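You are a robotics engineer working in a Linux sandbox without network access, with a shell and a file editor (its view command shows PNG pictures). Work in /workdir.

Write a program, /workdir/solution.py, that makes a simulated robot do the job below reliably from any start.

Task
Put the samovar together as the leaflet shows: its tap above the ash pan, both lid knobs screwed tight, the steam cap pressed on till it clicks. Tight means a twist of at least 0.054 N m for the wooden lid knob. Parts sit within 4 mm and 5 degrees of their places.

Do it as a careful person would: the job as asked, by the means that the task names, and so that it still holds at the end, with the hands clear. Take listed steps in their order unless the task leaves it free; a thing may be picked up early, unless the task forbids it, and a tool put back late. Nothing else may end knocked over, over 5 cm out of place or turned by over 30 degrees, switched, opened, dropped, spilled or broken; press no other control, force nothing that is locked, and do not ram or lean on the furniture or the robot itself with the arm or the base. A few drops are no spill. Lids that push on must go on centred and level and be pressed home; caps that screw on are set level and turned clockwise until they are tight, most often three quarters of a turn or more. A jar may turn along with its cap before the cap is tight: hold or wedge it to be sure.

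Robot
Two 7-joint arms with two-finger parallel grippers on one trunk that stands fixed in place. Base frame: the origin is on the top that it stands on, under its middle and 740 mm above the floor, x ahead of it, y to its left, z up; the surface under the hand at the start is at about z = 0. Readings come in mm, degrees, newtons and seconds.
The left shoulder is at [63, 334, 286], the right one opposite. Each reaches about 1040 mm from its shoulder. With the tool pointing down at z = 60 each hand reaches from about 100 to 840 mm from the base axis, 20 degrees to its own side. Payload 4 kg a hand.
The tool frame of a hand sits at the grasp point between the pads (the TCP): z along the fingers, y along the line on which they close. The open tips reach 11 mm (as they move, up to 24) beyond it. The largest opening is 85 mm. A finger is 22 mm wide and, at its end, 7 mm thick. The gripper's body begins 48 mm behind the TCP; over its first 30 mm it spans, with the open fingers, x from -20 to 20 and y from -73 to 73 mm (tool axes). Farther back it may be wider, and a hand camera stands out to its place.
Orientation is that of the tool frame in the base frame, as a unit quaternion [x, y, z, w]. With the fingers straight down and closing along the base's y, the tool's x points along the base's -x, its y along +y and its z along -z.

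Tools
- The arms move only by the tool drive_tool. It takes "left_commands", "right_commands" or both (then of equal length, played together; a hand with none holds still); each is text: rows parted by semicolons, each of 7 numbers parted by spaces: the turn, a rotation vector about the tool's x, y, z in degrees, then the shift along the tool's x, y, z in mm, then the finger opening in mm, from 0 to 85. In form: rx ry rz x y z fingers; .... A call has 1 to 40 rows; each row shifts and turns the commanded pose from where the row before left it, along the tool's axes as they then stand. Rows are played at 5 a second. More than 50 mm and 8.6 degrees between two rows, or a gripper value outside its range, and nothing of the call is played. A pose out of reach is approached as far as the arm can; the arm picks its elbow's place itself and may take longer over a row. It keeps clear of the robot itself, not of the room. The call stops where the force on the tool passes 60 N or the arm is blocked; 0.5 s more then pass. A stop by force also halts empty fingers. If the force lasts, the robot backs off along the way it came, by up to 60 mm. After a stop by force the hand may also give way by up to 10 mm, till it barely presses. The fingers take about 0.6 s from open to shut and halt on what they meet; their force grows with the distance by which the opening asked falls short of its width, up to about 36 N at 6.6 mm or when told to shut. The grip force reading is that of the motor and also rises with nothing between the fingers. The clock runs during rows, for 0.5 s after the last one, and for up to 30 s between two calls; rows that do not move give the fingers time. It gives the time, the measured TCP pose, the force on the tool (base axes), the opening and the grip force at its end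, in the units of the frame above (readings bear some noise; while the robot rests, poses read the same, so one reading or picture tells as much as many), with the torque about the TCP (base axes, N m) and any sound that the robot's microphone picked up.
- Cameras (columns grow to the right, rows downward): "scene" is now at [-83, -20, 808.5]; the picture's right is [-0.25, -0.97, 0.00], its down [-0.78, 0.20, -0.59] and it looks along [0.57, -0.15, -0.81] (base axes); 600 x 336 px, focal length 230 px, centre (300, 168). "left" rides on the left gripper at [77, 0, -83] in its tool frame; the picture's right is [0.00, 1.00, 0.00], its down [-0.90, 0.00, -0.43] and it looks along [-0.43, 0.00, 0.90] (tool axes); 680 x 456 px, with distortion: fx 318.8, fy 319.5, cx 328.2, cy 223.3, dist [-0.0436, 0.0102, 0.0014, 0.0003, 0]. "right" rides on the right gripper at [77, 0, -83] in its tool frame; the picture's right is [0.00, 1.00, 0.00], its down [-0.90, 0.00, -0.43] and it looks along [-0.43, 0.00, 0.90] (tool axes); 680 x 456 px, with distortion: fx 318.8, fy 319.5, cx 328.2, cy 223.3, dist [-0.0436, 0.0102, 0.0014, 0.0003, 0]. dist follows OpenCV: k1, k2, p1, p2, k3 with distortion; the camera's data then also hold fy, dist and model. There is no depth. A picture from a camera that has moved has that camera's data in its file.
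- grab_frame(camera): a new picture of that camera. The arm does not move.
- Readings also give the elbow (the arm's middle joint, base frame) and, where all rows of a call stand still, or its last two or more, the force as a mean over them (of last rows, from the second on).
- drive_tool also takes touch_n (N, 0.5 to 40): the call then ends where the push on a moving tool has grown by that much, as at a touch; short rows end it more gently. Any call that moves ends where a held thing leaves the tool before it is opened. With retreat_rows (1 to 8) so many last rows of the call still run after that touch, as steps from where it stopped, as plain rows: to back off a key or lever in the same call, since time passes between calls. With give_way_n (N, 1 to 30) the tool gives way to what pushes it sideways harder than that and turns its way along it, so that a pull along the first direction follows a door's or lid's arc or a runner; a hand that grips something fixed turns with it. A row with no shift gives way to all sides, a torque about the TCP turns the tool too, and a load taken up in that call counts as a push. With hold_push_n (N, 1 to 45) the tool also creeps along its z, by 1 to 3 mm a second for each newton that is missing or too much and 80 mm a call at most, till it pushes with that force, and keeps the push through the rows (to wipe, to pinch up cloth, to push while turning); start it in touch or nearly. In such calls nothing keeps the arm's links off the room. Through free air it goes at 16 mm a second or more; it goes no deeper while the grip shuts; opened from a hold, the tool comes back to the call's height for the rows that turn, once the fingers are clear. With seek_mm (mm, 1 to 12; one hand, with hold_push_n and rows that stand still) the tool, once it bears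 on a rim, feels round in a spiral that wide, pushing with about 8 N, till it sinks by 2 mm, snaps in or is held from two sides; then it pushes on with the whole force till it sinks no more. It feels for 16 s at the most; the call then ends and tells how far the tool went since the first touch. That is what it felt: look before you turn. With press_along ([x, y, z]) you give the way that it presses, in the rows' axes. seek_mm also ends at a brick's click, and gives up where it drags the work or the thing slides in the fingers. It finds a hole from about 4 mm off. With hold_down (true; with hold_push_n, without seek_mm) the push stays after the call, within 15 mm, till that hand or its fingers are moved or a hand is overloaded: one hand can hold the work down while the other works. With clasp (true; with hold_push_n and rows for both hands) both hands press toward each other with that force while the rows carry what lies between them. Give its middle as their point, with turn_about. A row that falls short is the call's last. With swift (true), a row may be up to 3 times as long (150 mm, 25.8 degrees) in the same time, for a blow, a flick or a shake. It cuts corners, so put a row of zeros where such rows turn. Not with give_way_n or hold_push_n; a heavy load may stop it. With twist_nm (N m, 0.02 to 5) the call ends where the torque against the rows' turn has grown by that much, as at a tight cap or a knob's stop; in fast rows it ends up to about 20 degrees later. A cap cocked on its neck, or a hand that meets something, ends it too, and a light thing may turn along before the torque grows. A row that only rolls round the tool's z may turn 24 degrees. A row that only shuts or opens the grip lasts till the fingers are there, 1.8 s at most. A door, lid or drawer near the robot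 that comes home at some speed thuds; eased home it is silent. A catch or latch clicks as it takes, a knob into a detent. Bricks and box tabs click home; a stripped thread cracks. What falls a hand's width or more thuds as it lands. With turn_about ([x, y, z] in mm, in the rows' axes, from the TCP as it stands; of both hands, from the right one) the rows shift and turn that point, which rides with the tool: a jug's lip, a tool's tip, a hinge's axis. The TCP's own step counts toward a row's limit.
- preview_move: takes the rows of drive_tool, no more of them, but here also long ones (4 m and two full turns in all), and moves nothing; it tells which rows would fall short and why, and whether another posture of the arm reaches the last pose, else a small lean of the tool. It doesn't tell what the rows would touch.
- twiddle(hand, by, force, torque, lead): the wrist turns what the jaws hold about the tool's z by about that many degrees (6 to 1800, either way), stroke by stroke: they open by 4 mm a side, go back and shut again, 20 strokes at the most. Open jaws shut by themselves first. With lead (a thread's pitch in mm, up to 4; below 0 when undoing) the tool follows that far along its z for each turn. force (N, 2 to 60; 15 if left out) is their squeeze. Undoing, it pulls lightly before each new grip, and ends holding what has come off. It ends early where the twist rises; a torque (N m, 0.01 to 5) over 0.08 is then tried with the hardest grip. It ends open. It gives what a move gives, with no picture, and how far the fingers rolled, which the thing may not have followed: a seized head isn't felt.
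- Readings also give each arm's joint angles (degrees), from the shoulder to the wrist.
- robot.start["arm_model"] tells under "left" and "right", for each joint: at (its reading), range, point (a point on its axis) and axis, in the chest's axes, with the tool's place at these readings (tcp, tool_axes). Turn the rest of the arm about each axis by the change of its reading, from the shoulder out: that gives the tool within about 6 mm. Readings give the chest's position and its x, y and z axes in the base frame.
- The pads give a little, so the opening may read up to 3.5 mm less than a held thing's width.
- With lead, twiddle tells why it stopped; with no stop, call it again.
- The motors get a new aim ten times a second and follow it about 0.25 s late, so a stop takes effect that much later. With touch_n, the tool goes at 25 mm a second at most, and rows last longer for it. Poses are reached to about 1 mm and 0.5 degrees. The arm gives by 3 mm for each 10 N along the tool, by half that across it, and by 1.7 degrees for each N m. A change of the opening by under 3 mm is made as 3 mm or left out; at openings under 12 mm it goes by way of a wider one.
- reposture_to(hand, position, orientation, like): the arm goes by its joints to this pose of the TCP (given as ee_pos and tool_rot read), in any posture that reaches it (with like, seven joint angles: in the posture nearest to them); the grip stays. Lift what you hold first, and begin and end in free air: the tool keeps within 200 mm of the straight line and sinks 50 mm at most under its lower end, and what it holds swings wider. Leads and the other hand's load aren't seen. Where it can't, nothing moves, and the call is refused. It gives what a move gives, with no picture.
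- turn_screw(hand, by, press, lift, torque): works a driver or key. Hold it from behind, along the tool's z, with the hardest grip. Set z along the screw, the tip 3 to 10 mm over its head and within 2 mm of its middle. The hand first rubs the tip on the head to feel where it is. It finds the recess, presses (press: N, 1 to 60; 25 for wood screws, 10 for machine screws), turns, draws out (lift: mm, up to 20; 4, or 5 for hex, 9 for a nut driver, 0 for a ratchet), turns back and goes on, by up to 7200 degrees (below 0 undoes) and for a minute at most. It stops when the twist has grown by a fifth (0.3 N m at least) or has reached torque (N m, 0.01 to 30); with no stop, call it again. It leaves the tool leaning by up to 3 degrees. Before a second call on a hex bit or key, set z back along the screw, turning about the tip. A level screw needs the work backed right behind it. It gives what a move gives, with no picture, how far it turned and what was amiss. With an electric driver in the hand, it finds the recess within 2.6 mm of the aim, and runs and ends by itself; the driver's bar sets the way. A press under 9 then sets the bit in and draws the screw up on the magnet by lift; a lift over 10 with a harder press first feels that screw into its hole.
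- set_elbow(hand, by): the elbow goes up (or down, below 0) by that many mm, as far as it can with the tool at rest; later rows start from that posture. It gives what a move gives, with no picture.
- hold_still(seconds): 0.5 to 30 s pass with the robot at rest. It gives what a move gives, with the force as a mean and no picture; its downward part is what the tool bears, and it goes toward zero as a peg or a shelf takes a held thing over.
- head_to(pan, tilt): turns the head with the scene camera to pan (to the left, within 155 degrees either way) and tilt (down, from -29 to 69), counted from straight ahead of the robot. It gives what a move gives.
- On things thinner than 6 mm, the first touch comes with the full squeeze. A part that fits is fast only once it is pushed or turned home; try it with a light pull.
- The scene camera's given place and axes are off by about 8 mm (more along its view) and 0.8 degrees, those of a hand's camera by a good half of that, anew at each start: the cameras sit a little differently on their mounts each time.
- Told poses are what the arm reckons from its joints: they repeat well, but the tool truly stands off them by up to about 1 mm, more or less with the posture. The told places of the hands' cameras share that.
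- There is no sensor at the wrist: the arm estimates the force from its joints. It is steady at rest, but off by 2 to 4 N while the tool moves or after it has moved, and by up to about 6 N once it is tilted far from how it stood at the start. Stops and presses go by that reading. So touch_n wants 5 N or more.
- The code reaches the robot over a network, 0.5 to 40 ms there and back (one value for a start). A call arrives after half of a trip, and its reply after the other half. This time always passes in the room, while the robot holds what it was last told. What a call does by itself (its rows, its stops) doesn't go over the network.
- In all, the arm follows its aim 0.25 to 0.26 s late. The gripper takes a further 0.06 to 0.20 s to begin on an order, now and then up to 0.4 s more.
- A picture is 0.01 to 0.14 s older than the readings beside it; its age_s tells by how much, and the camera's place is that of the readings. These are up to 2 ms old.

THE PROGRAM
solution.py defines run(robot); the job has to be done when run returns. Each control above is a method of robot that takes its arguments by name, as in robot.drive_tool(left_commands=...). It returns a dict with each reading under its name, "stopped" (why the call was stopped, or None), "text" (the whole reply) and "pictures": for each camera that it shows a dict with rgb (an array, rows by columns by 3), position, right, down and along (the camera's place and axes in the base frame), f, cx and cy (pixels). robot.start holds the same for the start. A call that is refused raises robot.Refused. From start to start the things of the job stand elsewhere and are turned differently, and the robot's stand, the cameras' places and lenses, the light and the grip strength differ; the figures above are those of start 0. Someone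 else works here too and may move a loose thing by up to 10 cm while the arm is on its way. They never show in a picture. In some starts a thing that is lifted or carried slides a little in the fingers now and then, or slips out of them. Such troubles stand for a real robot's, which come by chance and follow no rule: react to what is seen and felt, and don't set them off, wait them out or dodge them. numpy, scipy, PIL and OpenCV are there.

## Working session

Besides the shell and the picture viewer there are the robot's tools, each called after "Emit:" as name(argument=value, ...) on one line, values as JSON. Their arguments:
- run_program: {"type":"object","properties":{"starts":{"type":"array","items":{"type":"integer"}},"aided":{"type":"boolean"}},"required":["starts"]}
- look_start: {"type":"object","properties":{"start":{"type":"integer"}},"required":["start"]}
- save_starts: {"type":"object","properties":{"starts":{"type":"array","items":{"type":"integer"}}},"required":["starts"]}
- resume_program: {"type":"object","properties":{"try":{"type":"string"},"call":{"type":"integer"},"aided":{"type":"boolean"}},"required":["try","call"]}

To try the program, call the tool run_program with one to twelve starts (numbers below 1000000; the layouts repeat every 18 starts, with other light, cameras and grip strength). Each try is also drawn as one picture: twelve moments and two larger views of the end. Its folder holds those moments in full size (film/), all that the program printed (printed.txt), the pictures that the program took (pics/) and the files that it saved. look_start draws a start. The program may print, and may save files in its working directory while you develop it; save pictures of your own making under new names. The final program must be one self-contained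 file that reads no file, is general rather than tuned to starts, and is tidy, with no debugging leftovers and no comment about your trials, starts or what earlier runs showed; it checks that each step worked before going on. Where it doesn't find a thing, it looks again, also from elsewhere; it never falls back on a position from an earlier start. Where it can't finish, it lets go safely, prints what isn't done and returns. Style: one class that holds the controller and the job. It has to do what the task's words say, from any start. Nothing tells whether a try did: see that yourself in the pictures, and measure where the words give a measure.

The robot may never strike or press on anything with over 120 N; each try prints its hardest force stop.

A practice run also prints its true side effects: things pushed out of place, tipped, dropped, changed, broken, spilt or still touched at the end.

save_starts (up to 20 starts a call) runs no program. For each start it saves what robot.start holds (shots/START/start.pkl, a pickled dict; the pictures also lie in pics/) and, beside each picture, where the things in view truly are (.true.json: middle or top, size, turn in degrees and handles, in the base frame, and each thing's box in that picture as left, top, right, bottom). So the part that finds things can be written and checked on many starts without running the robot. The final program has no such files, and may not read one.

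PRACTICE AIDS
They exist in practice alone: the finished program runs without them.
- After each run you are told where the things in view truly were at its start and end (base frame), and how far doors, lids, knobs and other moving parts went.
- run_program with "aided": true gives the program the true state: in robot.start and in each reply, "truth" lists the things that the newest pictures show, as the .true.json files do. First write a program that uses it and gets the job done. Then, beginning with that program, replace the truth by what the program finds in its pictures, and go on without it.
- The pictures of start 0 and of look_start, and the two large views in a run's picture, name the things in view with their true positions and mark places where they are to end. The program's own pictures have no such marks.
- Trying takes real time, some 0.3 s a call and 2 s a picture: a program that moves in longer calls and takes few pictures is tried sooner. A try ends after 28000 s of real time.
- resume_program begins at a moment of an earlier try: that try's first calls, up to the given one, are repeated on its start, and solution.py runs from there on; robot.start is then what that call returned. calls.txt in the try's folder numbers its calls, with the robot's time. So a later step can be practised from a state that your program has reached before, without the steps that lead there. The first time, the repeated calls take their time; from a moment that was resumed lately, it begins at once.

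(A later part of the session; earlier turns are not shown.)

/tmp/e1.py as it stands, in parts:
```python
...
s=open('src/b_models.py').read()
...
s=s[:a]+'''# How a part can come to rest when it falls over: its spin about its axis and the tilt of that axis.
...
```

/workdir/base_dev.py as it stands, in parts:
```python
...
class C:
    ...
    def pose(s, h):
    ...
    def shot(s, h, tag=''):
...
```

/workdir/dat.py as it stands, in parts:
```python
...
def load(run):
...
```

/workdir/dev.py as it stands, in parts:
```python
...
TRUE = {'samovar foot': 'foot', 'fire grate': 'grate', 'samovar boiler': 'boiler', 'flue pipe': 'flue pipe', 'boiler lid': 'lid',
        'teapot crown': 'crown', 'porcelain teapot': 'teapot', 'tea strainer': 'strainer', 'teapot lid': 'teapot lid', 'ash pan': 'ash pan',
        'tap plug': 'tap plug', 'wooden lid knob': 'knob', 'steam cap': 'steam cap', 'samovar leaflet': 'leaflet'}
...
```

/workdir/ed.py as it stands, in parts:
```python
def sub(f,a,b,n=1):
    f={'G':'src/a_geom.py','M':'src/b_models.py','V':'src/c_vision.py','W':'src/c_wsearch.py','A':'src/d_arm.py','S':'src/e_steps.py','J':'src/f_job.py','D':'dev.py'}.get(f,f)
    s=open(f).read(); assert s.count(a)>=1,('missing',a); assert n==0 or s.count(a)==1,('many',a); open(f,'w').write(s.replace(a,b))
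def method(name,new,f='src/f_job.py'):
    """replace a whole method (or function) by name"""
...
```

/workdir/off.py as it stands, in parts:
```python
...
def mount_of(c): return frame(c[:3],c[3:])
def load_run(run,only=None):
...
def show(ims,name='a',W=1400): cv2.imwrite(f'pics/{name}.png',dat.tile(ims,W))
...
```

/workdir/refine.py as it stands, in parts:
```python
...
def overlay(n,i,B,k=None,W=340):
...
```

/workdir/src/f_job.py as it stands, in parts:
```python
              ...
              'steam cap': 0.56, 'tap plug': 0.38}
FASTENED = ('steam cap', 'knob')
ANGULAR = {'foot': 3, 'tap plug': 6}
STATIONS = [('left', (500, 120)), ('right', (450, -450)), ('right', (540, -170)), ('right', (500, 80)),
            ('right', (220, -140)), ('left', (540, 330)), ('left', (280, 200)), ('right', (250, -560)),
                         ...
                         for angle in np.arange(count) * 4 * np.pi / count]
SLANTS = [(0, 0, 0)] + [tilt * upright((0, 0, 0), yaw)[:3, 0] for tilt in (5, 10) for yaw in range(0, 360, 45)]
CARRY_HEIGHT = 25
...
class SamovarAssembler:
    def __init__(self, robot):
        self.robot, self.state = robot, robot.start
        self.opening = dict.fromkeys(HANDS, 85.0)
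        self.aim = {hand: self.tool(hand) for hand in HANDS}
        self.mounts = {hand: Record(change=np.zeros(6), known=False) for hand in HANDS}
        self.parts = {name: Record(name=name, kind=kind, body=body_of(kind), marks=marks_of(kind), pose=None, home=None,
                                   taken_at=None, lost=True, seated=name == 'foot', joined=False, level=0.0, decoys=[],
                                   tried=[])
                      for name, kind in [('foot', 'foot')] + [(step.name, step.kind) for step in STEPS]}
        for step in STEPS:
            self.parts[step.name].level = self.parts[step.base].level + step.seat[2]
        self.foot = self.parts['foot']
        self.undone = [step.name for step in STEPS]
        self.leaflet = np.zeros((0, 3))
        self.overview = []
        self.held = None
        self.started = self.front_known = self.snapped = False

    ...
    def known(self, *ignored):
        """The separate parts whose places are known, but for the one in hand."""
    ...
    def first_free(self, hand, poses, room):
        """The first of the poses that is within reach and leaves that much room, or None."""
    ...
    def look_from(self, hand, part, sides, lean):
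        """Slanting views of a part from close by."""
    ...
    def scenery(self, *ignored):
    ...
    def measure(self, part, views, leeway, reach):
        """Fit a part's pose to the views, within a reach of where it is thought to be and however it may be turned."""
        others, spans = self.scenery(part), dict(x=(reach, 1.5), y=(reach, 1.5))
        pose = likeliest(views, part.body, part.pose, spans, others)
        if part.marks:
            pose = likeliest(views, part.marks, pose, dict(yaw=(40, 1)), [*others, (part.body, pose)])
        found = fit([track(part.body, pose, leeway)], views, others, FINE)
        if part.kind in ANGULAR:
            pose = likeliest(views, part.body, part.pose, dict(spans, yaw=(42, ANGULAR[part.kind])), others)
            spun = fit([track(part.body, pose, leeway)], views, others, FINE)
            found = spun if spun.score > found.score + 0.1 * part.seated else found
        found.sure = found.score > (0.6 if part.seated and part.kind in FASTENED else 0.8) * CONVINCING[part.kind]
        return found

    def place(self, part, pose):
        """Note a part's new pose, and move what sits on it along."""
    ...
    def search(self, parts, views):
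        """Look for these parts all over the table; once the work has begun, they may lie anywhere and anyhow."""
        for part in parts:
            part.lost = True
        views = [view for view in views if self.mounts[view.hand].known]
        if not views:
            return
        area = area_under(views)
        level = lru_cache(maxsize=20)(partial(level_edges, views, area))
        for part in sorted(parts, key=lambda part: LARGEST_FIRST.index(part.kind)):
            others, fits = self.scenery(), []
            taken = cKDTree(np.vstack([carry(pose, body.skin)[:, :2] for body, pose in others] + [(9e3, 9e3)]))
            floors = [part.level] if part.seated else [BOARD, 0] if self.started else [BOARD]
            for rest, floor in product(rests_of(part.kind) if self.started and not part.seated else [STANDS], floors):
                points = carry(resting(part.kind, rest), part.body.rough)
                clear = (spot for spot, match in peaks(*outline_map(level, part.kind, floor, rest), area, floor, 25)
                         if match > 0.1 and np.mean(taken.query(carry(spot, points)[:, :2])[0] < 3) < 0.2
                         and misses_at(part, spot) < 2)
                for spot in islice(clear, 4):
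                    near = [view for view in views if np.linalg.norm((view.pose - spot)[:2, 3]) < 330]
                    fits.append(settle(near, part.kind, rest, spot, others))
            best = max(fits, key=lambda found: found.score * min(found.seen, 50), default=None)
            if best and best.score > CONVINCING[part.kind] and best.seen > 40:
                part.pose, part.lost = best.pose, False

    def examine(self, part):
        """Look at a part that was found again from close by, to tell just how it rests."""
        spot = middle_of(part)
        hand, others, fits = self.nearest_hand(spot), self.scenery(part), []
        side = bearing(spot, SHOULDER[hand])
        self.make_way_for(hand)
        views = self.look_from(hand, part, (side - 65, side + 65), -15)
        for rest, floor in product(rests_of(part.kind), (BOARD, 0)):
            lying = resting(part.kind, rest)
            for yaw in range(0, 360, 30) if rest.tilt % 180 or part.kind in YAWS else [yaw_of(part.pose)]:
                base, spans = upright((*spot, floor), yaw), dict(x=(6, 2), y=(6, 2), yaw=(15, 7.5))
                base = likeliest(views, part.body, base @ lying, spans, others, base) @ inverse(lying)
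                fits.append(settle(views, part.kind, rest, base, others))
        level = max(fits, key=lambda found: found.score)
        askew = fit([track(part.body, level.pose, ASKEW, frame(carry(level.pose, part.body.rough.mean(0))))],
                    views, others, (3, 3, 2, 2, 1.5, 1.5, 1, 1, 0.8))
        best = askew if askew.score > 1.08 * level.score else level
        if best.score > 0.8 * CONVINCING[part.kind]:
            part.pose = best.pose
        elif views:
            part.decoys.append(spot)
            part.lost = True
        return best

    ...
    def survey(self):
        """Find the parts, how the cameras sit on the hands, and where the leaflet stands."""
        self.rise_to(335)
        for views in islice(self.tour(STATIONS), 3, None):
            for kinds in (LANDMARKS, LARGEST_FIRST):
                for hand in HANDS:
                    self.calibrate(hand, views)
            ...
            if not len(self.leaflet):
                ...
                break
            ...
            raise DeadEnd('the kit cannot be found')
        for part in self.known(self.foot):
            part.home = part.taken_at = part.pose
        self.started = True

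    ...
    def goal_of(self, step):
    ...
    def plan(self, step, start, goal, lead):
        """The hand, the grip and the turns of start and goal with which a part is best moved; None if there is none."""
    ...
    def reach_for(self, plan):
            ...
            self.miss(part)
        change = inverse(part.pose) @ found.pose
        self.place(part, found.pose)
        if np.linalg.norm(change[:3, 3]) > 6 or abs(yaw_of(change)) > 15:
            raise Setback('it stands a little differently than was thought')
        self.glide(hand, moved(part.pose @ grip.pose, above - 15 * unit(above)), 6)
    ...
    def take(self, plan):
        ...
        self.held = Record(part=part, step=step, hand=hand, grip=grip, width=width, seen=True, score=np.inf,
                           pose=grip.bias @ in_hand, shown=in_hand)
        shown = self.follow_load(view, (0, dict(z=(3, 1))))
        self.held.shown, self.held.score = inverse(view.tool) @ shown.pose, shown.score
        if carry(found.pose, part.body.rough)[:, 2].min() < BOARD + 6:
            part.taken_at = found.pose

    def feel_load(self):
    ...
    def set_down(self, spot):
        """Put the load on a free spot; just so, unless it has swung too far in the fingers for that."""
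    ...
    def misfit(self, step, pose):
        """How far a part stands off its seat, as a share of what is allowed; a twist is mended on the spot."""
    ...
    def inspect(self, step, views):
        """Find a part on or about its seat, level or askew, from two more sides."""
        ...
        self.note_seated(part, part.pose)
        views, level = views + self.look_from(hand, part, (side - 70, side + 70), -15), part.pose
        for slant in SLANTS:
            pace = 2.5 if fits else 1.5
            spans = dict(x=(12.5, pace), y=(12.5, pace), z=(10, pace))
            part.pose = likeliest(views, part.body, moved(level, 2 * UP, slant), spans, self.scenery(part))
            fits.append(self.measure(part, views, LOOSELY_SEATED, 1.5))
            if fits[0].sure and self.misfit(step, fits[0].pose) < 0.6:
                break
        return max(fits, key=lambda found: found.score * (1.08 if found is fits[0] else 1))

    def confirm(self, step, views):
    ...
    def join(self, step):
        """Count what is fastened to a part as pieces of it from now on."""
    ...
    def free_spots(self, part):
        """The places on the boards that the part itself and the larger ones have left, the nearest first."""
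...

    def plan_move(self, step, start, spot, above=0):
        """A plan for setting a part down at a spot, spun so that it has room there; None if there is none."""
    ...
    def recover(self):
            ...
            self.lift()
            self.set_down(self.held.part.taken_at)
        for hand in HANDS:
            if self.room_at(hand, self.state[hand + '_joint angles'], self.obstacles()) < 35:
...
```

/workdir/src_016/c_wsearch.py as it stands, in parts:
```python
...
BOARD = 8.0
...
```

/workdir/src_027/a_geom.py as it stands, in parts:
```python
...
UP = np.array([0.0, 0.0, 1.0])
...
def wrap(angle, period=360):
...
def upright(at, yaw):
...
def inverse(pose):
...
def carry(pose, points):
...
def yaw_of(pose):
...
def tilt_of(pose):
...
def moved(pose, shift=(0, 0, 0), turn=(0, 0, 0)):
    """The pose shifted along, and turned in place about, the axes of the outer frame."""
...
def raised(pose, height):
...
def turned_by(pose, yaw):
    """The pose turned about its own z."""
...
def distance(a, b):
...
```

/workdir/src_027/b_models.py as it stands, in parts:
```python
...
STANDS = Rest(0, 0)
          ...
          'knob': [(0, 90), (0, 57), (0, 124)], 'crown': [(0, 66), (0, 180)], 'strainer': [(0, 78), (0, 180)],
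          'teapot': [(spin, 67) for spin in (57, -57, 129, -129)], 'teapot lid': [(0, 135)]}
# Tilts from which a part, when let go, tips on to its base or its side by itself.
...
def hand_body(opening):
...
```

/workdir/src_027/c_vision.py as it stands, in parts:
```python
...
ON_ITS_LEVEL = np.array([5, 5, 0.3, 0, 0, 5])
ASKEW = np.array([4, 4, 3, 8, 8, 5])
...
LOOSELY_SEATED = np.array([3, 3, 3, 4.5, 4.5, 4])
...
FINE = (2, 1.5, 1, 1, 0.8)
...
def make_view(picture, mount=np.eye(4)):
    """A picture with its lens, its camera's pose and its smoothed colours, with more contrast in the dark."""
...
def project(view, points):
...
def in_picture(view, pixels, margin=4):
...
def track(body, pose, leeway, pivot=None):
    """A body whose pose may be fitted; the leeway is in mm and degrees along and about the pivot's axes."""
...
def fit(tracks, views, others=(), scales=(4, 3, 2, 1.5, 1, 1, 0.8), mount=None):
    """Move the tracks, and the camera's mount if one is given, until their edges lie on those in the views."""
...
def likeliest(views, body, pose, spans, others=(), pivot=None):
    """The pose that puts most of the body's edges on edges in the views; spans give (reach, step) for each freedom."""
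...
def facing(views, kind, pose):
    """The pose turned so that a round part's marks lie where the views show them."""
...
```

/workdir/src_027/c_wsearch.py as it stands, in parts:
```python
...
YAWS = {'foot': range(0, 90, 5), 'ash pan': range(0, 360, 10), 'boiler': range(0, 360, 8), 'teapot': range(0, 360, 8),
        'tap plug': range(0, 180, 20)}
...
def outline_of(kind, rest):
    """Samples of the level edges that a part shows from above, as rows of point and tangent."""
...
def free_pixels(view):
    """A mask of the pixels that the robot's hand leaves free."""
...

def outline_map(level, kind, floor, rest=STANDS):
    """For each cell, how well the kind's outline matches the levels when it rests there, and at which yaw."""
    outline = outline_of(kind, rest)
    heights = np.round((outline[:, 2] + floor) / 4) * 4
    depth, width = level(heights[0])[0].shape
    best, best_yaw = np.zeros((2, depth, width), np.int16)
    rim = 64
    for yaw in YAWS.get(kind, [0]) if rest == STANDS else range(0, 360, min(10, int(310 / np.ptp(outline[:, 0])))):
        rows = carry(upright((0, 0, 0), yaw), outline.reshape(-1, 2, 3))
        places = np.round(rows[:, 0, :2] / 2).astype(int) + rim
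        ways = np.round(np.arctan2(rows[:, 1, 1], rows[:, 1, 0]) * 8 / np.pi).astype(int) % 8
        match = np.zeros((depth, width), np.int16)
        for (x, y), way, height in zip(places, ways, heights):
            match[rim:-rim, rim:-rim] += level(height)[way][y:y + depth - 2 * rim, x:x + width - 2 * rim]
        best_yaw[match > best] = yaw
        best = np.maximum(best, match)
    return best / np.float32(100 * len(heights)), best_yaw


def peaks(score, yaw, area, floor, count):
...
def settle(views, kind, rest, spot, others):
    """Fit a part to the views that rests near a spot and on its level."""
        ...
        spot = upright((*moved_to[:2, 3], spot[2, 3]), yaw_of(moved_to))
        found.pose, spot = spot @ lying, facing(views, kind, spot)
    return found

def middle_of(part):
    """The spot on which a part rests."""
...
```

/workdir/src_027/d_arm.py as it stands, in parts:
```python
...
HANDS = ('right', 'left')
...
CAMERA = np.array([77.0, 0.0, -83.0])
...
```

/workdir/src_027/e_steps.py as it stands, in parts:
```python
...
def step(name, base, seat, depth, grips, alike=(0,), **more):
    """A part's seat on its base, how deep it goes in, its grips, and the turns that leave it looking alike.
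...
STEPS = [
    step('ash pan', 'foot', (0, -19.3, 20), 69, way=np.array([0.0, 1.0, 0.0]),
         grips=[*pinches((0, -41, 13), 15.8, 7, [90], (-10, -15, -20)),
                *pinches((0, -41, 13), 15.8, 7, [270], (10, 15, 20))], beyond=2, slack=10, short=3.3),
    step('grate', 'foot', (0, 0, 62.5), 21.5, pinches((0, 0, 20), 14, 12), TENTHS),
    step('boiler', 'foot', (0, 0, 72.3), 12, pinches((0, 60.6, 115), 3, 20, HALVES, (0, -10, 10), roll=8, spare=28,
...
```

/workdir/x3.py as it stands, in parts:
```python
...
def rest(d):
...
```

```bash
cd /workdir && cat v1.py v2.py ln.sh fin.py; ls runs/027_start109/pics | tail -20; cat runs/027_start109/calls.txt | tail -5
```

```text
"""v1.py RUN part n n n ... : zoomed overlays of the logged poses"""
from off import *
import sys
run,name=sys.argv[1:3]; ns=[int(a) for a in sys.argv[3:]]; V=load_run(run,ns); ims=[]
for n in ns:
    v=V[n]; s=v.s; P=dict(s['poses'])
    if s['held']: P[s['held']]=s['tool']@s['inhand']
    names=[k for k in P if P[k] is not None and (k==name or np.linalg.norm((P[k]-P[name])[:2,3])<100)]
    items=[(body_of(kind_of(k)),P[k]) for k in names]
    a=overlay(v,items,names.index(name),340,30); b=overlay(v,[items[names.index(name)]],0,340,30)
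    px=project(v,carry(P[name],body_of(kind_of(name)).rows[:,:3])); 
    import copy
    ims.append(a)
    idx,w=shown_edges(v,*items[names.index(name)],[x for k,x in zip(names,items) if k!=name]); Q=project(v,carry(P[name],body_of(kind_of(name)).rows[idx,:3]))
    if len(Q):
        lo=Q.min(0)-30; hi=Q.max(0)+30; k=340/(hi-lo).max()
        ims.append(cv2.warpAffine(v.rgb[...,::-1].copy(),np.array([[-k,0,hi[0]*k],[0,-k,hi[1]*k]]),tuple(((hi-lo)*k).astype(int).tolist()),flags=cv2.INTER_CUBIC))
show(ims)
"""v2.py RUN n n n ... : the plain pictures, upright"""
from off import *
import sys
V=load_run(sys.argv[1],[int(a) for a in sys.argv[2:]]); ims=[]
for n,v in V.items():
    im=cv2.resize(v.rgb[::-1,::-1,::-1].copy(),None,fx=.68,fy=.68,interpolation=cv2.INTER_AREA); cv2.putText(im,str(n),(2,12),0,.45,(0,0,255)); ims.append(im)
show(ims)
#!/bin/bash
# ln.sh RUN [regex]
grep -E "${2:-.}" runs/$1/lines.txt | sed 's/stopped in row/row/; s/(right hand).*//; s/(left hand).*//; s/  */ /g; s/\[ /[/g; s/ \]/]/g; s/-0\. /0 /g; s/\. / /g; s/\.\]/]/g' | cut -c1-${3:-170}
"""final offsets: python fin.py RUNPREFIX   (each part vs its base / vs the foot; last truth seen)"""
from off import *
import sys
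for run in sorted(glob.glob('runs/%s*'%sys.argv[1])):
    try: shots=pickle.load(open(run+'/shots.pkl','rb'))
    except Exception: print(run[5:],'no shots'); continue
    last={}; knobs=[]
    for s in shots:
        for t in s['truth']:
            k=TRUE.get(t['name'])
            if k and k!='knob': last[k]=t
    if 'foot' not in last: continue
    P={k:true_pose(t) for k,t in last.items()}; nominal={'foot':P['foot']}; out=[]
    for st in STEPS:
        nominal[st.name]=nominal[st.base]@frame(st.seat)
        if st.name not in P: continue
        a=inverse(P[st.base]@frame(st.seat))@P[st.name]; b=inverse(nominal[st.name])@P[st.name]
        round_base=st.base in ('flue pipe','crown','strainer')
        y='' if st.alike is ALL_ROUND or st.name=='grate' else ' y%.0f'%wrap(yaw_of(b),360/len(st.alike))
        out.append('%s %.1f/%.1f%s%s'%(st.name.split()[-1][:4] if st.name!='teapot lid' else 'tlid',np.linalg.norm(a[:3,3]),np.linalg.norm(b[:3,3]),y,' T%d'%last[st.name]['tilt'] if last[st.name]['tilt']>1 else ''))
    print(run[9:],'|'.join(out))
193_right.json
193_right.png
195_right.json
195_right.png
198_right.json
198_right.png
203_right.json
203_right.png
207_right.json
207_right.png
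211_right.json
211_right.png
220_right.json
220_right.png
222_right.json
222_right.png
224_right.json
224_right.png
226_right.json
226_right.pngcat: runs/027_start109/calls.txt: No such file or directory
```

```bash
cd /workdir && cat > t32.py <<'EOF'
"""pictures taken after the last dump of a run"""
from off import *
def late_views(run):
    shots=pickle.load(open(f'runs/{run}/shots.pkl','rb')); mounts={s['hand']:s['mount'] for s in shots}
    files=sorted([f for f in glob.glob(f'runs/{run}/pics/*.png') if not f.split('/')[-1].startswith('000_') and 'scene' not in f],key=lambda f:int(f.split('/')[-1].split('_')[0]))
    s0=shots[0]; p=json.load(open(files[0][:-4]+'.json')); p['position']=carry(s0['tool'],CAMERA); p['rgb']=cv2.imread(files[0])[...,::-1]
    rel=inverse(make_view(p).told)@s0['tool']; V=[]
    for f in files[len(shots):]:
        p=json.load(open(f[:-4]+'.json')); p['rgb']=cv2.imread(f)[...,::-1]; hand=f[:-4].split('_')[-1]
        v=make_view(p,mount_of(mounts[hand])); v.hand=hand; v.tool=v.told@rel; v.screens=[(hand_body(85),v.tool)]; v.n=int(f.split('/')[-1].split('_')[0]); v.free=free_pixels(v); V.append(v)
    return shots,V
if __name__=='__main__':
    ims=[]
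    for st in (109,124,133,155):
        shots,V=late_views(f'027_start{st}'); print(st,[v.n for v in V])
        for v in V[:3]: ims.append(cv2.resize(v.rgb[::-1,::-1,::-1].copy(),None,fx=.68,fy=.68,interpolation=cv2.INTER_AREA))
    show(ims)
EOF
python t32.py
```

```text
109 [220, 222, 224, 226]
124 [177, 179, 181, 183]
133 [165, 167, 169, 171]
155 [155, 157, 159, 161]
```

View /workdir/pics/a.png

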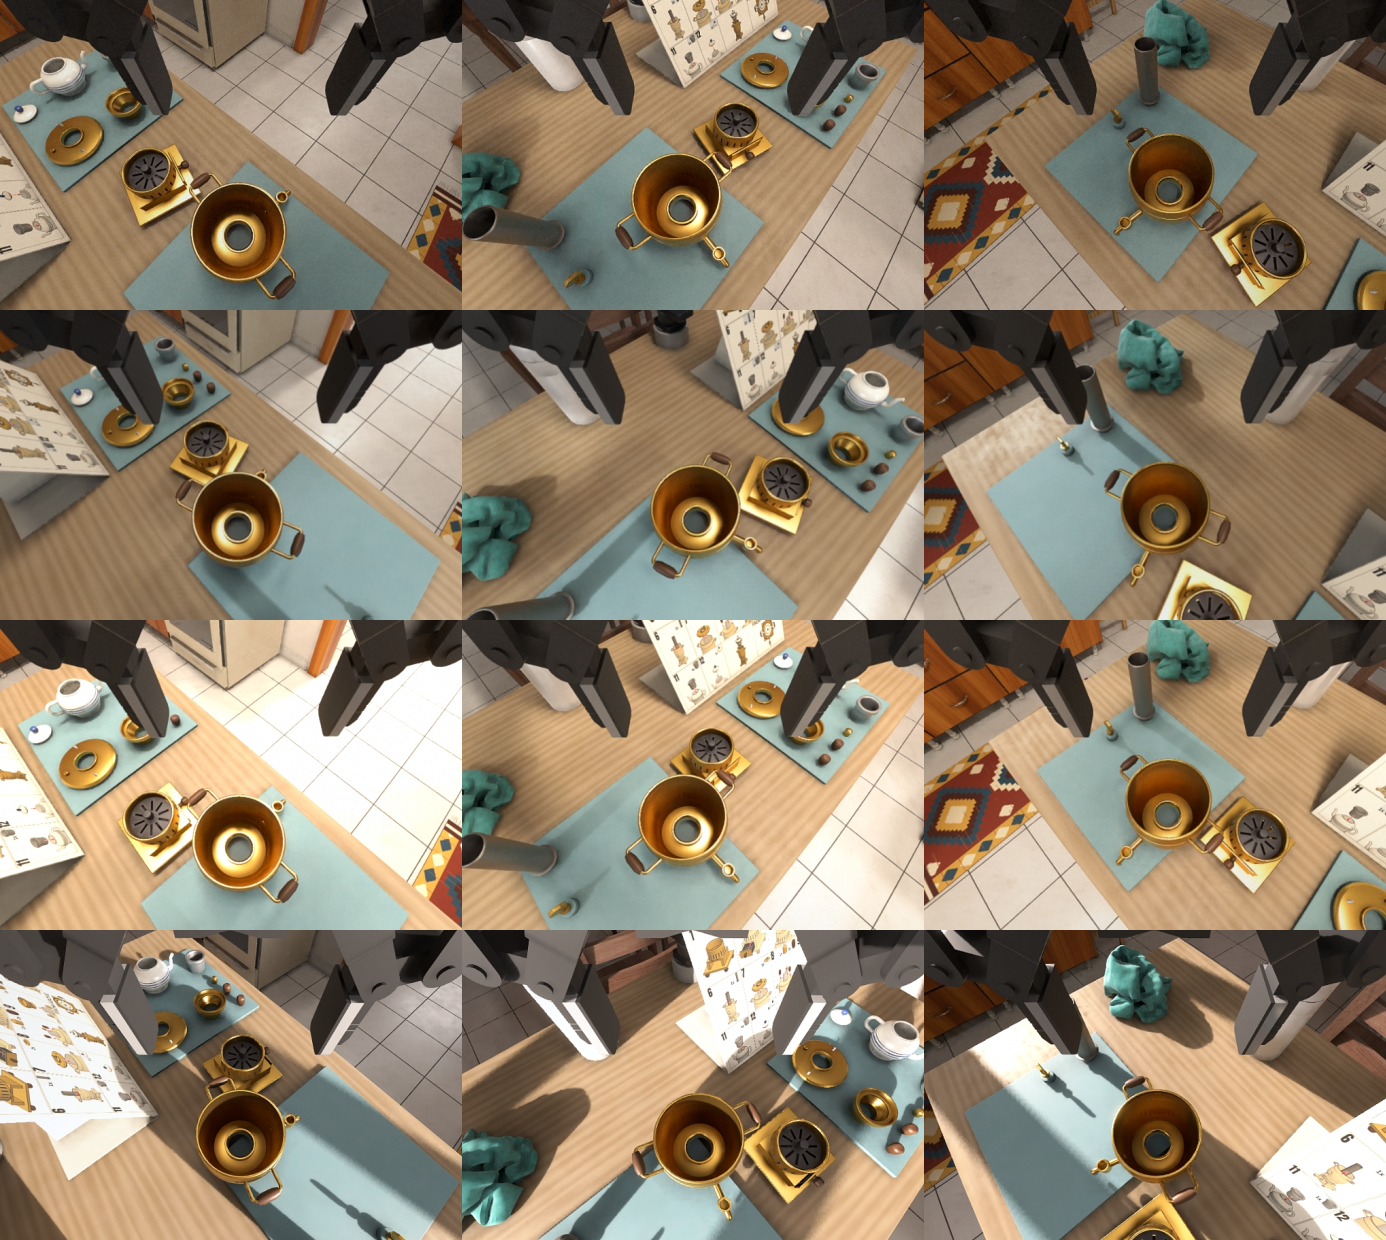

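```bash
cd /workdir && cat > /tmp/e9.py <<'EOF'
from ed import *
method('outline_map','''
def outline_map(level, kind, floor, rest=STANDS):
    """For each cell, how well the kind's outline matches the levels when it rests there, and at which yaw."""
    outline = outline_of(kind, rest)
    edges = [level(height) for height in np.round((outline[:, 2] + floor) / 4) * 4]
    depth, width = edges[0][0].shape
    best, best_yaw = np.zeros((2, depth, width), np.int16)
    rim = int(np.linalg.norm(outline[:, :2], axis=1).max() / 2) + 1
    for yaw in YAWS.get(kind, [0]) if rest == STANDS else range(0, 360, int(np.clip(100 / rim, 3, 10))):
        rows = carry(upright((0, 0, 0), yaw), outline.reshape(-1, 2, 3))
        places = np.round(rows[:, 0, :2] / 2).astype(int) + rim
        ways = np.round(np.arctan2(rows[:, 1, 1], rows[:, 1, 0]) * 8 / np.pi).astype(int) % 8
        match = np.zeros((depth, width), np.int16)
        for (x, y), way, edge in zip(places, ways, edges):
            match[rim:-rim, rim:-rim] += edge[way][y:y + depth - 2 * rim, x:x + width - 2 * rim]
        best_yaw[match > best] = yaw
        best = np.maximum(best, match)
    return best / np.float32(100 * len(edges)), best_yaw
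''','src/c_wsearch.py')
sub('W','''def middle_of(part):''','''def is_plain(found):
    """Whether a fit is so good, over so many edges, that no other need be tried."""
    return found.score > 0.52 and found.seen > 600


def middle_of(part):''')
sub('J','lru_cache(maxsize=20)(partial(level_edges, views, area))','lru_cache(maxsize=None)(partial(level_edges, views, area))')
sub('J','''                    fits.append(settle(near, part.kind, rest, spot, others))
''','''                    fits.append(settle(near, part.kind, rest, spot, others))
                if floor == floors[-1] and any(map(is_plain, fits)):
                    break
''')
sub('J','''                fits.append(settle(views, part.kind, rest, base, others))
''','''                fits.append(settle(views, part.kind, rest, base, others))
            if floor == 0 and any(map(is_plain, fits)):
                break
''')
sub('J','if rest.tilt % 180 or part.kind in YAWS else [yaw_of(part.pose)]','if rest.tilt % 180 or part.kind in ("ash pan", "tap plug") else [0]'.replace('"',"'"))
# put-back place
sub('J',"""pose=None, home=None,
                                   taken_at=None, lost=True, seated=name == 'foot', joined=False, level=0.0, decoys=[],
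                                   tried=[])""","""pose=None, home=None,
                                   lost=True, seated=name == 'foot', joined=False, level=0.0, decoys=[], tried=[])""")
sub('J','''        for part in self.known(self.foot):
            part.home = part.taken_at = part.pose
''','''        for part in self.known(self.foot):
            part.home = None if part.kind == HOLSTERED else part.pose
''')
sub('J',"FASTENED = ('steam cap', 'knob')\n","FASTENED = ('steam cap', 'knob')\nHOLSTERED = 'tap plug'\n")
sub('J','''                           pose=grip.bias @ in_hand, shown=in_hand)
''','''                           pose=grip.bias @ in_hand, shown=in_hand, origin=None)
''')
sub('J','''        if carry(found.pose, part.body.rough)[:, 2].min() < BOARD + 6:
            part.taken_at = found.pose
''','''        in_holder = part.kind == HOLSTERED and tilt_of(found.pose) < 45
        if carry(found.pose, part.body.rough)[:, 2].min() < BOARD + 6 and not in_holder:
            self.held.origin = found.pose
''')
sub('J','''            self.set_down(self.held.part.taken_at)
''','''            self.set_down(self.spot_for_load() if self.held.origin is None else self.held.origin)
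''')
sub('J','''    def plan_move(self''','''    def spot_for_load(self):
        """The nearest free spot on which the hand can stand its load."""
        held = self.held
        spots = [turned_by(spot, spin) for spot in self.free_spots(held.part) for spin in (0, 90, -90, 180)]
        return next((spot for spot in spots if self.first_free(
            held.hand, [raised(spot, CARRY_HEIGHT) @ inverse(held.pose)], 15) is not None), spots[0])

    def plan_move(self''')
sub('J','''        change = inverse(part.pose) @ found.pose
        self.place(part, found.pose)
        if np.linalg.norm(change[:3, 3]) > 6 or abs(yaw_of(change)) > 15:
''','''        shift, spin = distance(part.pose, found.pose), yaw_of(inverse(part.pose) @ found.pose)
        least = wrap(spin, 360 / len(plan.step.alike)) if part.marks else spin
        self.place(part, turned_by(found.pose, least - spin))
        if shift > 6 or abs(least) > 20:
''')
EOF
PYTHONPATH=. python /tmp/e9.py && cat > t33.py <<'EOF'
"""time the search for a slipped boiler"""
from t32 import *
import sys
class R: start={h+k:v for h in HANDS for k,v in (('_ee_pos',[0,0,0]),('_tool_rot',[0,1,0,0]))}
def job_of(shot):
    j=SamovarAssembler(R); j.started=True
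    for m in j.mounts.values(): m.known=True
    for k,P in shot['poses'].items():
        p=j.parts[k]; p.pose=P; p.lost=P is None; p.seated=k in shot['seated']
    for st in STEPS:
        if st.name in shot['joined']: j.join(st)
    return j
if __name__=='__main__':
  for st in (109,124,133,155):
    shots,V=late_views(f'027_start{st}'); j=job_of(shots[-1]); p=j.parts['boiler']; t=time.time()
    if len(sys.argv)>1: is_plain=lambda f:False; SamovarAssembler.search.__globals__['is_plain']=is_plain
    j.search([p],V); f=fit([track(p.body,p.pose,ASKEW)],V,j.scenery(p),FINE)
    print(st,'%.0fs'%(time.time()-t),p.lost,p.pose[:3,3],'%.0f'%tilt_of(p.pose),'%.2f/%d'%(f.score,f.seen),'tilt %.1f'%tilt_of(f.pose),f.pose[:3,3], __import__('resource').getrusage(0).ru_maxrss // 1024,flush=True)
    if len(sys.argv)>1: break
EOF
python t33.py; python t33.py slow
```

```text
109 3s False [ 532.2 -377.2    8. ] 0 0.76/2244 tilt 0.2 [ 532.15 -377.24    9.54] 181
124 3s False [ 451.63 -324.64    8.  ] 0 0.74/2222 tilt 0.2 [ 451.46 -324.76    8.94] 184
133 3s False [ 544.76 -342.88    8.  ] 0 0.76/2198 tilt 0.3 [ 544.57 -343.22    8.33] 184
155 3s False [ 404.22 -308.25    8.  ] 0 0.75/2189 tilt 0.1 [ 403.96 -308.21    8.77] 184
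109 20s False [ 532.2 -377.2    8. ] 0 0.76/2244 tilt 0.2 [ 532.15 -377.24    9.54] 218
```

```bash
cd /workdir && ./ln.sh 027_start130 "SLIP|search|examine|SETBACK|reach_for gr|DEAD" 130 | tail -22; echo; ./ln.sh 027_start141 "SLIP|search|examine|SETBACK|DEAD" 130 | tail -14; echo;  ./ln.sh 027_start154 "SLIP|search|examine|SETBACK|DEAD|inspect" 130 | head -24
```

```text
179 reach_for grate 0.33/131 [-5.8 -6.3 0] y-0.2 t142.9 cerr [-4.9 -4.5 -5.1] t144/143
179 SETBACK grate it is not where it was
189 search 4 t350 missing ['grate'] []
198 search 8 t366 missing ['grate'] []
207 search 12 t382 missing ['grate'] []
216 search 16 t400 missing ['grate'] []
225 search 16 t420 missing ['grate'] []
234 search 16 t440 missing ['grate'] []
246 search 16 t465 missing ['grate'] []
255 search 16 t482 missing ['grate'] []
267 search 16 t508 missing ['grate'] []
280 search 16 t534 missing ['grate'] []
289 search 16 t552 missing ['grate'] []
289 DEADEND the grate cannot be found
340 FORCED SLIP tap plug [543.5 -438.9 32.2]
342 SETBACK tap plug it slipped out of the fingers (forced)
352 search 4 t647 missing [] [('tap plug', [549.0, -447.0, 20.0])]
360 examine tap plug was 100 now 100 0.62/196 tilt 104 floor 8.4 cerr [-0.2 -0.9 1.2] t100/104
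415 FORCED SLIP flue pipe [445.1 -473.6 32.6]
417 SETBACK flue pipe it slipped out of the fingers (forced)
427 search 4 t772 missing [] [('flue pipe', [447.0, -480.0, 8.0])]
435 examine flue pipe was 0 now 0 0.61/422 tilt 0 floor 8.0 err [-0.2 -0.7 0] t0

544 FORCED SLIP teapot [400 -170.4 242.7]
546 SETBACK teapot it slipped out of the fingers (forced)
555 search 4 t1121 missing ['teapot'] []
564 search 8 t1140 missing ['teapot'] []
573 search 12 t1166 missing ['teapot'] []
582 search 16 t1198 missing ['teapot'] []
591 search 16 t1233 missing ['teapot'] []
600 search 16 t1268 missing ['teapot'] []
613 search 16 t1311 missing ['teapot'] []
622 search 16 t1342 missing ['teapot'] []
634 search 16 t1379 missing ['teapot'] []
647 search 16 t1417 missing ['teapot'] []
656 search 16 t1446 missing ['teapot'] []
656 DEADEND the teapot cannot be found

44 search 16 t70 missing [] []
44 search 16 t70 missing [] []
83 FORCED SLIP grate [483.8 -212.1 105.6]
85 SETBACK grate it slipped out of the fingers (forced)
93 inspect grate 0.22/557 [1.3 0 0.4] y33.6 t1.2 cerr [3.9 -10.2 -3.8] t46/1
93 inspect grate 0.22/550 [1.8 0.1 -0.5] y-35.0 t4.6 cerr [4.5 -9.4 -7.7] t46/5
93 inspect grate 0.22/551 [1.3 -1.6 -0.3] y-31.3 t6.1 cerr [5.6 -11.2 -5] t46/6
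93 inspect grate 0.22/562 [0.2 0.4 -0.6] y33.0 t3.9 cerr [4.3 -7.7 -5.3] t46/4
93 inspect grate 0.16/531 [0.9 -0.4 0.4] y-28.4 t6.0 cerr [0.6 1.4 0.7] t46/6
93 inspect grate 0.18/622 [0.4 -0.2 0.4] y-36.2 t6.0 cerr [-0.6 -12.5 3.2] t46/6
93 inspect grate 0.22/565 [-0.1 1.4 0] y-3.3 t6.4 cerr [2.4 -8.4 -4.7] t46/6
93 inspect grate 0.20/585 [0.2 -0.2 0.1] y9.0 t5.6 cerr [-7.7 -11.1 0.4] t46/6
93 inspect grate 0.23/561 [-1.6 0.3 0.8] y-9.8 t5.3 cerr [0.8 -11.5 -4] t46/5
93 inspect grate 0.22/550 [-0.3 -0.1 -0.6] y-0.4 t8.9 cerr [3.2 -10.8 -7.9] t46/9
93 inspect grate 0.14/567 [1.6 -1.3 0.6] y-1.0 t9.5 cerr [-1.1 3.4 -1.7] t46/9
93 inspect grate 0.20/547 [1.4 -1.5 -0.2] y-37.8 t11.5 cerr [6.8 -9.2 -10.1] t46/11
93 inspect grate 0.18/524 [2 -1.8 0.2] y9.9 t12.4 cerr [-1.1 2.2 -2.2] t46/12
93 inspect grate 0.19/634 [0.8 0.2 -0.1] y-0.8 t10.9 cerr [-0.7 -10.9 2.5] t46/11
93 inspect grate 0.23/559 [-1.7 1.1 -0.3] y-6.6 t11.3 cerr [2.5 -2.9 -0.2] t46/11
93 inspect grate 0.18/585 [0.3 0 -0.5] y34.9 t9.1 cerr [1.6 -6.9 -0.3] t46/9
93 inspect grate 0.23/556 [-1.2 -1.9 -0.7] y36.2 t8.7 cerr [1.6 -12.4 -5.5] t46/9
103 search 4 t180 missing ['grate'] []
112 search 8 t194 missing ['grate'] []
121 search 12 t210 missing ['grate'] []
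```

```bash
cd /workdir && ./ln.sh 027_start130 "SLIP|search|examine|SETBACK" 130 | head -20 | tail -18 | cut -c1-110; cat > v3.py <<'EOF'
"""v3.py RUN truename half n n n: crops around the true centre of a thing"""
from off import *
import sys
run,name,half=sys.argv[1],sys.argv[2],float(sys.argv[3]); ns=[int(a) for a in sys.argv[4:]]
shots=pickle.load(open(f'runs/{run}/shots.pkl','rb')); ns=[s['n'] for s in shots if ns[0]<=s['n']<=ns[1]]
V=load_run(run,ns); ims=[]; t=None
for n,v in V.items():
    ts=[u for u in v.s['truth'] if TRUE.get(u['name'])==name]
    if not ts: continue
    t=max(ts,key=lambda u:u['tilt']); c=np.array(t['centre'],float); px=project(v,c)
    if not in_picture(v,px): continue
    r=half*320/np.linalg.norm(c-v.pose[:3,3]); k=110/r
    im=cv2.warpAffine(v.rgb[...,::-1].copy(),np.array([[-k,0,(px[0]+r)*k],[0,-k,(px[1]+r)*k]]),(220,220),flags=cv2.INTER_CUBIC); cv2.putText(im,str(n),(2,12),0,.45,(0,0,255)); ims.append(im)
print(t); show(ims[:18])
EOF
python v3.py 027_start130 grate 60 140 215; cp pics/a.png pics/b.png;  python v3.py 027_start141 teapot 110 546 575; python -c "
import cv2,numpy as np
a=cv2.imread('pics/b.png');b=cv2.imread('pics/a.png');w=max(a.shape[1],b.shape[1])
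p=lambda x:np.pad(x,((0,0),(0,w-x.shape[1]),(0,0)))
cv2.imwrite('pics/a.png',np.vstack([p(a),p(b)]))"
```

```text
85 FORCED SLIP grate [497.3 -250.1 105.6]
87 SETBACK grate it slipped out of the fingers (forced)
106 search 4 t182 missing ['grate'] []
115 search 8 t196 missing ['grate'] []
124 search 12 t212 missing ['grate'] []
133 search 16 t230 missing ['grate'] []
142 search 16 t250 missing ['grate'] []
151 search 16 t269 missing ['grate'] []
163 search 16 t296 missing [] [('grate', [529.0, -385.0, 25.0])]
174 examine grate was 144 now 144 0.39/214 tilt 143 floor 2.0 cerr [0.8 1.8 -5.1] t144/143
179 SETBACK grate it is not where it was
189 search 4 t350 missing ['grate'] []
198 search 8 t366 missing ['grate'] []
207 search 12 t382 missing ['grate'] []
216 search 16 t400 missing ['grate'] []
225 search 16 t420 missing ['grate'] []
234 search 16 t440 missing ['grate'] []
246 search 16 t465 missing ['grate'] []
{'name': 'fire grate', 'centre': [528.0, -372.0, 22.0], 'size': [73.0, 73.0, 27.0], 'yaw': -104.0, 'tilt': 144, 'foot_top_z': [-18.0, 62.0]}
{'name': 'porcelain teapot', 'centre': [364.0, -169.0, 43.0], 'size': [149.0, 88.0, 66.0], 'yaw': 114.0, 'tilt': 69, 'foot_top_z': [-43.0, 128.0]}
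```

View /workdir/pics/a.png

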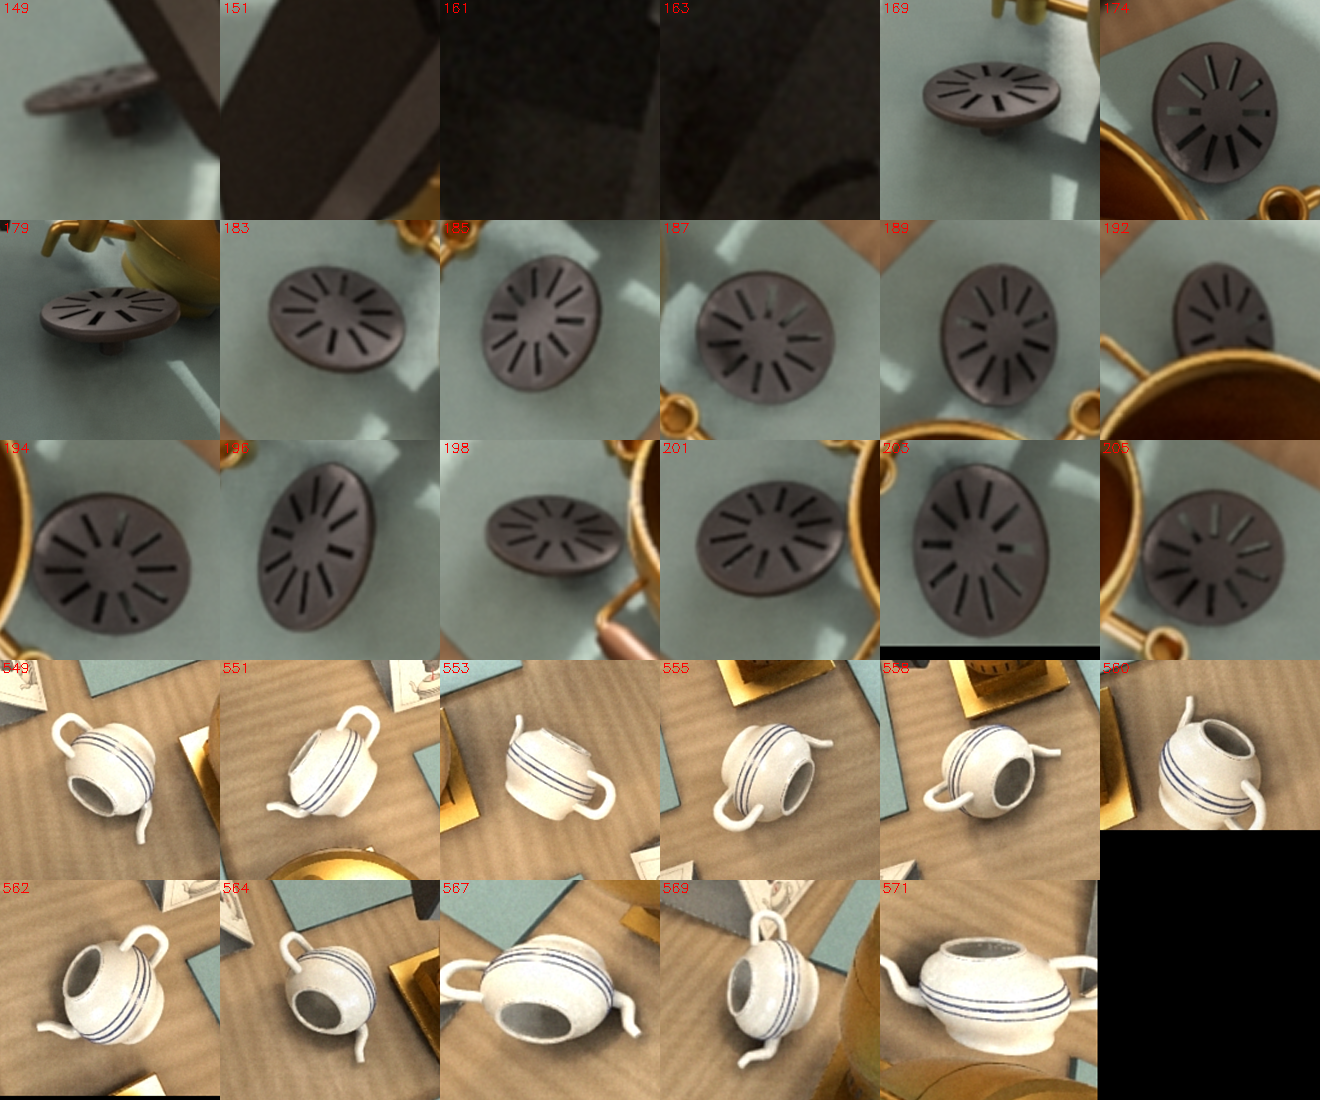

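```bash
cd /workdir && cat > /tmp/e10.py <<'EOF'
from ed import *
sub('W',"found.pose, spot = spot @ lying, facing(views, kind, spot)","found.pose, lying = spot @ lying, inverse(spot) @ facing(views, kind, spot @ lying)")
sub('M',"[(spin, 67) for spin in (57, -57, 129, -129)]","[(spin, 68) for spin in (57, -57, 90, -90, 129, -129)]")
sub('J',"dict(yaw=(40, 1)), [*others, (part.body, pose)])","dict(yaw=(40, 1)), [*others, (part.body, pose)], pose)")
EOF
PYTHONPATH=. python /tmp/e10.py; cat > t34.py <<'EOF'
"""t34.py RUN part FROM TO [E1 E2]: offline search (views FROM..TO) and examine (views E1 E2)"""
from t33 import *
run,name=sys.argv[1:3]; a,b=map(int,sys.argv[3:5]); shots=pickle.load(open(f'runs/{run}/shots.pkl','rb')); ns=[s['n'] for s in shots if a<=s['n']<=b]
V=list(load_run(run,ns).values())
for v in V: v.free=free_pixels(v)
j=job_of(V[-1].s); p=j.parts[name]; t=time.time(); j.search([p],V)
print(len(V),'views %.0fs'%(time.time()-t),'lost',p.lost)
ts=[u for s in shots if s['n']<=b for u in s['truth'] if TRUE.get(u['name'])==p.kind][-2:]; print([(u['centre'],u['tilt']) for u in ts])
if not p.lost:
    f=fit([track(p.body,p.pose,ON_ITS_LEVEL)],V,j.scenery(p),FINE); print(carry(p.pose,(p.body.rows[:,:3].min(0)+p.body.rows[:,:3].max(0))/2),'%.0f %.2f/%d'%(tilt_of(p.pose),f.score,f.seen))
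    E=list(load_run(run,[int(x) for x in sys.argv[5:]]).values()) or V[:2]
    j.make_way_for=lambda h:0; j.look_from=lambda *a:E; t=time.time(); f=j.examine(p)
    print('examine %.0fs'%(time.time()-t),carry(p.pose,(p.body.rows[:,:3].min(0)+p.body.rows[:,:3].max(0))/2),'%.0f %.2f/%d'%(tilt_of(p.pose),f.score,f.seen))
    show([overlay(v,[(p.body,p.pose)],0,300,20) for v in E])
EOF
python t34.py 027_start130 grate 95 106 169 174; python t34.py 027_start130 grate 95 115 169 174;  python t34.py 027_start141 teapot 547 555 567 569
```

```text
5 views 2s lost False
[([528.0, -372.0, 22.0], 144), ([528.0, -372.0, 22.0], 144)]
[ 526.49 -372.81   22.33] 144 0.71/298
examine 1s [ 527.   -372.8    22.33] 144 0.68/215
9 views 4s lost False
[([528.0, -372.0, 22.0], 144), ([528.0, -372.0, 22.0], 144)]
[ 526.38 -372.79   22.33] 144 0.68/520
examine 1s [ 527.06 -372.77   22.33] 144 0.68/216
4 views 3s lost False
[([364.0, -169.0, 43.0], 69), ([364.0, -169.0, 43.0], 69)]
[ 364.5  -169.7    41.85] 68 0.79/791
examine 10s [ 364.21 -170.07   41.87] 68 0.79/398
```

```bash
cd /workdir && cat > /tmp/e11.py <<'EOF'
from ed import *
sub('J',"SLANTS = [(0, 0, 0)] + [tilt * upright((0, 0, 0), yaw)[:3, 0] for tilt in (5, 10) for yaw in range(0, 360, 45)]",
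"""SLANTS = [tilt * upright((0, 0, 0), yaw)[:3, 0] for tilt, count in ((0, 1), (5, 8), (10, 8), (20, 12), (32, 18), (45, 24))
          for yaw in np.arange(count) * 360 / count]""")
sub('J','''        views, level = views + self.look_from(hand, part, (side - 70, side + 70), -15), part.pose
        for slant in SLANTS:
            pace = 2.5 if fits else 1.5
            spans = dict(x=(12.5, pace), y=(12.5, pace), z=(10, pace))
            part.pose = likeliest(views, part.body, moved(level, 2 * UP, slant), spans, self.scenery(part))
            fits.append(self.measure(part, views, LOOSELY_SEATED, 1.5))
            if fits[0].sure and self.misfit(step, fits[0].pose) < 0.6:
                break
        return max(fits, key=lambda found: found.score * (1.08 if found is fits[0] else 1))
''','''        views, level = views + self.look_from(hand, part, (side - 70, side + 70), -15), part.pose
        for slant in SLANTS:
            pace, rise = 2.5 if fits else 1.5, np.linalg.norm(slant) / 3
            spans = dict(x=(12.5 + rise / 2, pace), y=(12.5 + rise / 2, pace), z=(10 + rise / 2, pace))
            part.pose = likeliest(views, part.body, moved(level, (2 + rise) * UP, slant), spans, self.scenery(part))
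            fits.append(self.measure(part, views, LOOSELY_SEATED, 1.5))
            if fits[0].sure and self.misfit(step, fits[0].pose) < 0.6:
                break
        return max(fits, key=lambda found: found.score * (1.08 if found is fits[0] else 1 - tilt_of(found.pose) / 300))
''')
EOF
PYTHONPATH=. python /tmp/e11.py; cat > t35.py <<'EOF'
"""t35.py RUN part n n: offline inspect"""
from t33 import *
run,name=sys.argv[1:3]; E=list(load_run(run,[int(x) for x in sys.argv[3:]]).values())
j=job_of(E[-1].s); p=j.parts[name]; st=[s for s in STEPS if s.name==name][0]; p.pose=j.goal_of(st); p.seated=False
j.make_way_for=lambda h:0; j.look_from=lambda *a:E; t=time.time(); M=j.measure; L=[]
def m(*a): f=M(*a); L.append((round(f.score,2),round(tilt_of(f.pose)))); return f
j.measure=m; f=j.inspect(st,[]); print(sorted(L)[::-1][:12])
print('%.0fs'%(time.time()-t),carry(f.pose,(p.body.rows[:,:3].min(0)+p.body.rows[:,:3].max(0))/2),'%.0f %.2f/%d'%(tilt_of(f.pose),f.score,f.seen),f.sure,[(u['centre'],u['tilt']) for u in E[-1].s['truth'] if TRUE.get(u['name'])==p.kind])
show([overlay(v,[(p.body,f.pose)]+j.scenery(p),0,400,30) for v in E])
EOF
python -c "
import pickle
print([s['n'] for s in pickle.load(open('runs/027_start154/shots.pkl','rb')) if 80<s['n']<110])"; python t35.py 027_start154 grate 89 93
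```

```text
[82, 89, 93, 97, 99, 101, 103, 106, 108]
[(np.float64(0.49), 46), (np.float64(0.32), 33), (np.float64(0.3), 44), (np.float64(0.3), 44), (np.float64(0.3), 33), (np.float64(0.3), 32), (np.float64(0.3), 20), (np.float64(0.28), 45), (np.float64(0.27), 20), (np.float64(0.26), 22), (np.float64(0.25), 20), (np.float64(0.25), 13)]
13s [ 483.41 -210.54   85.03] 46 0.49/575 True [([483.0, -211.0, 85.0], 46)]
```

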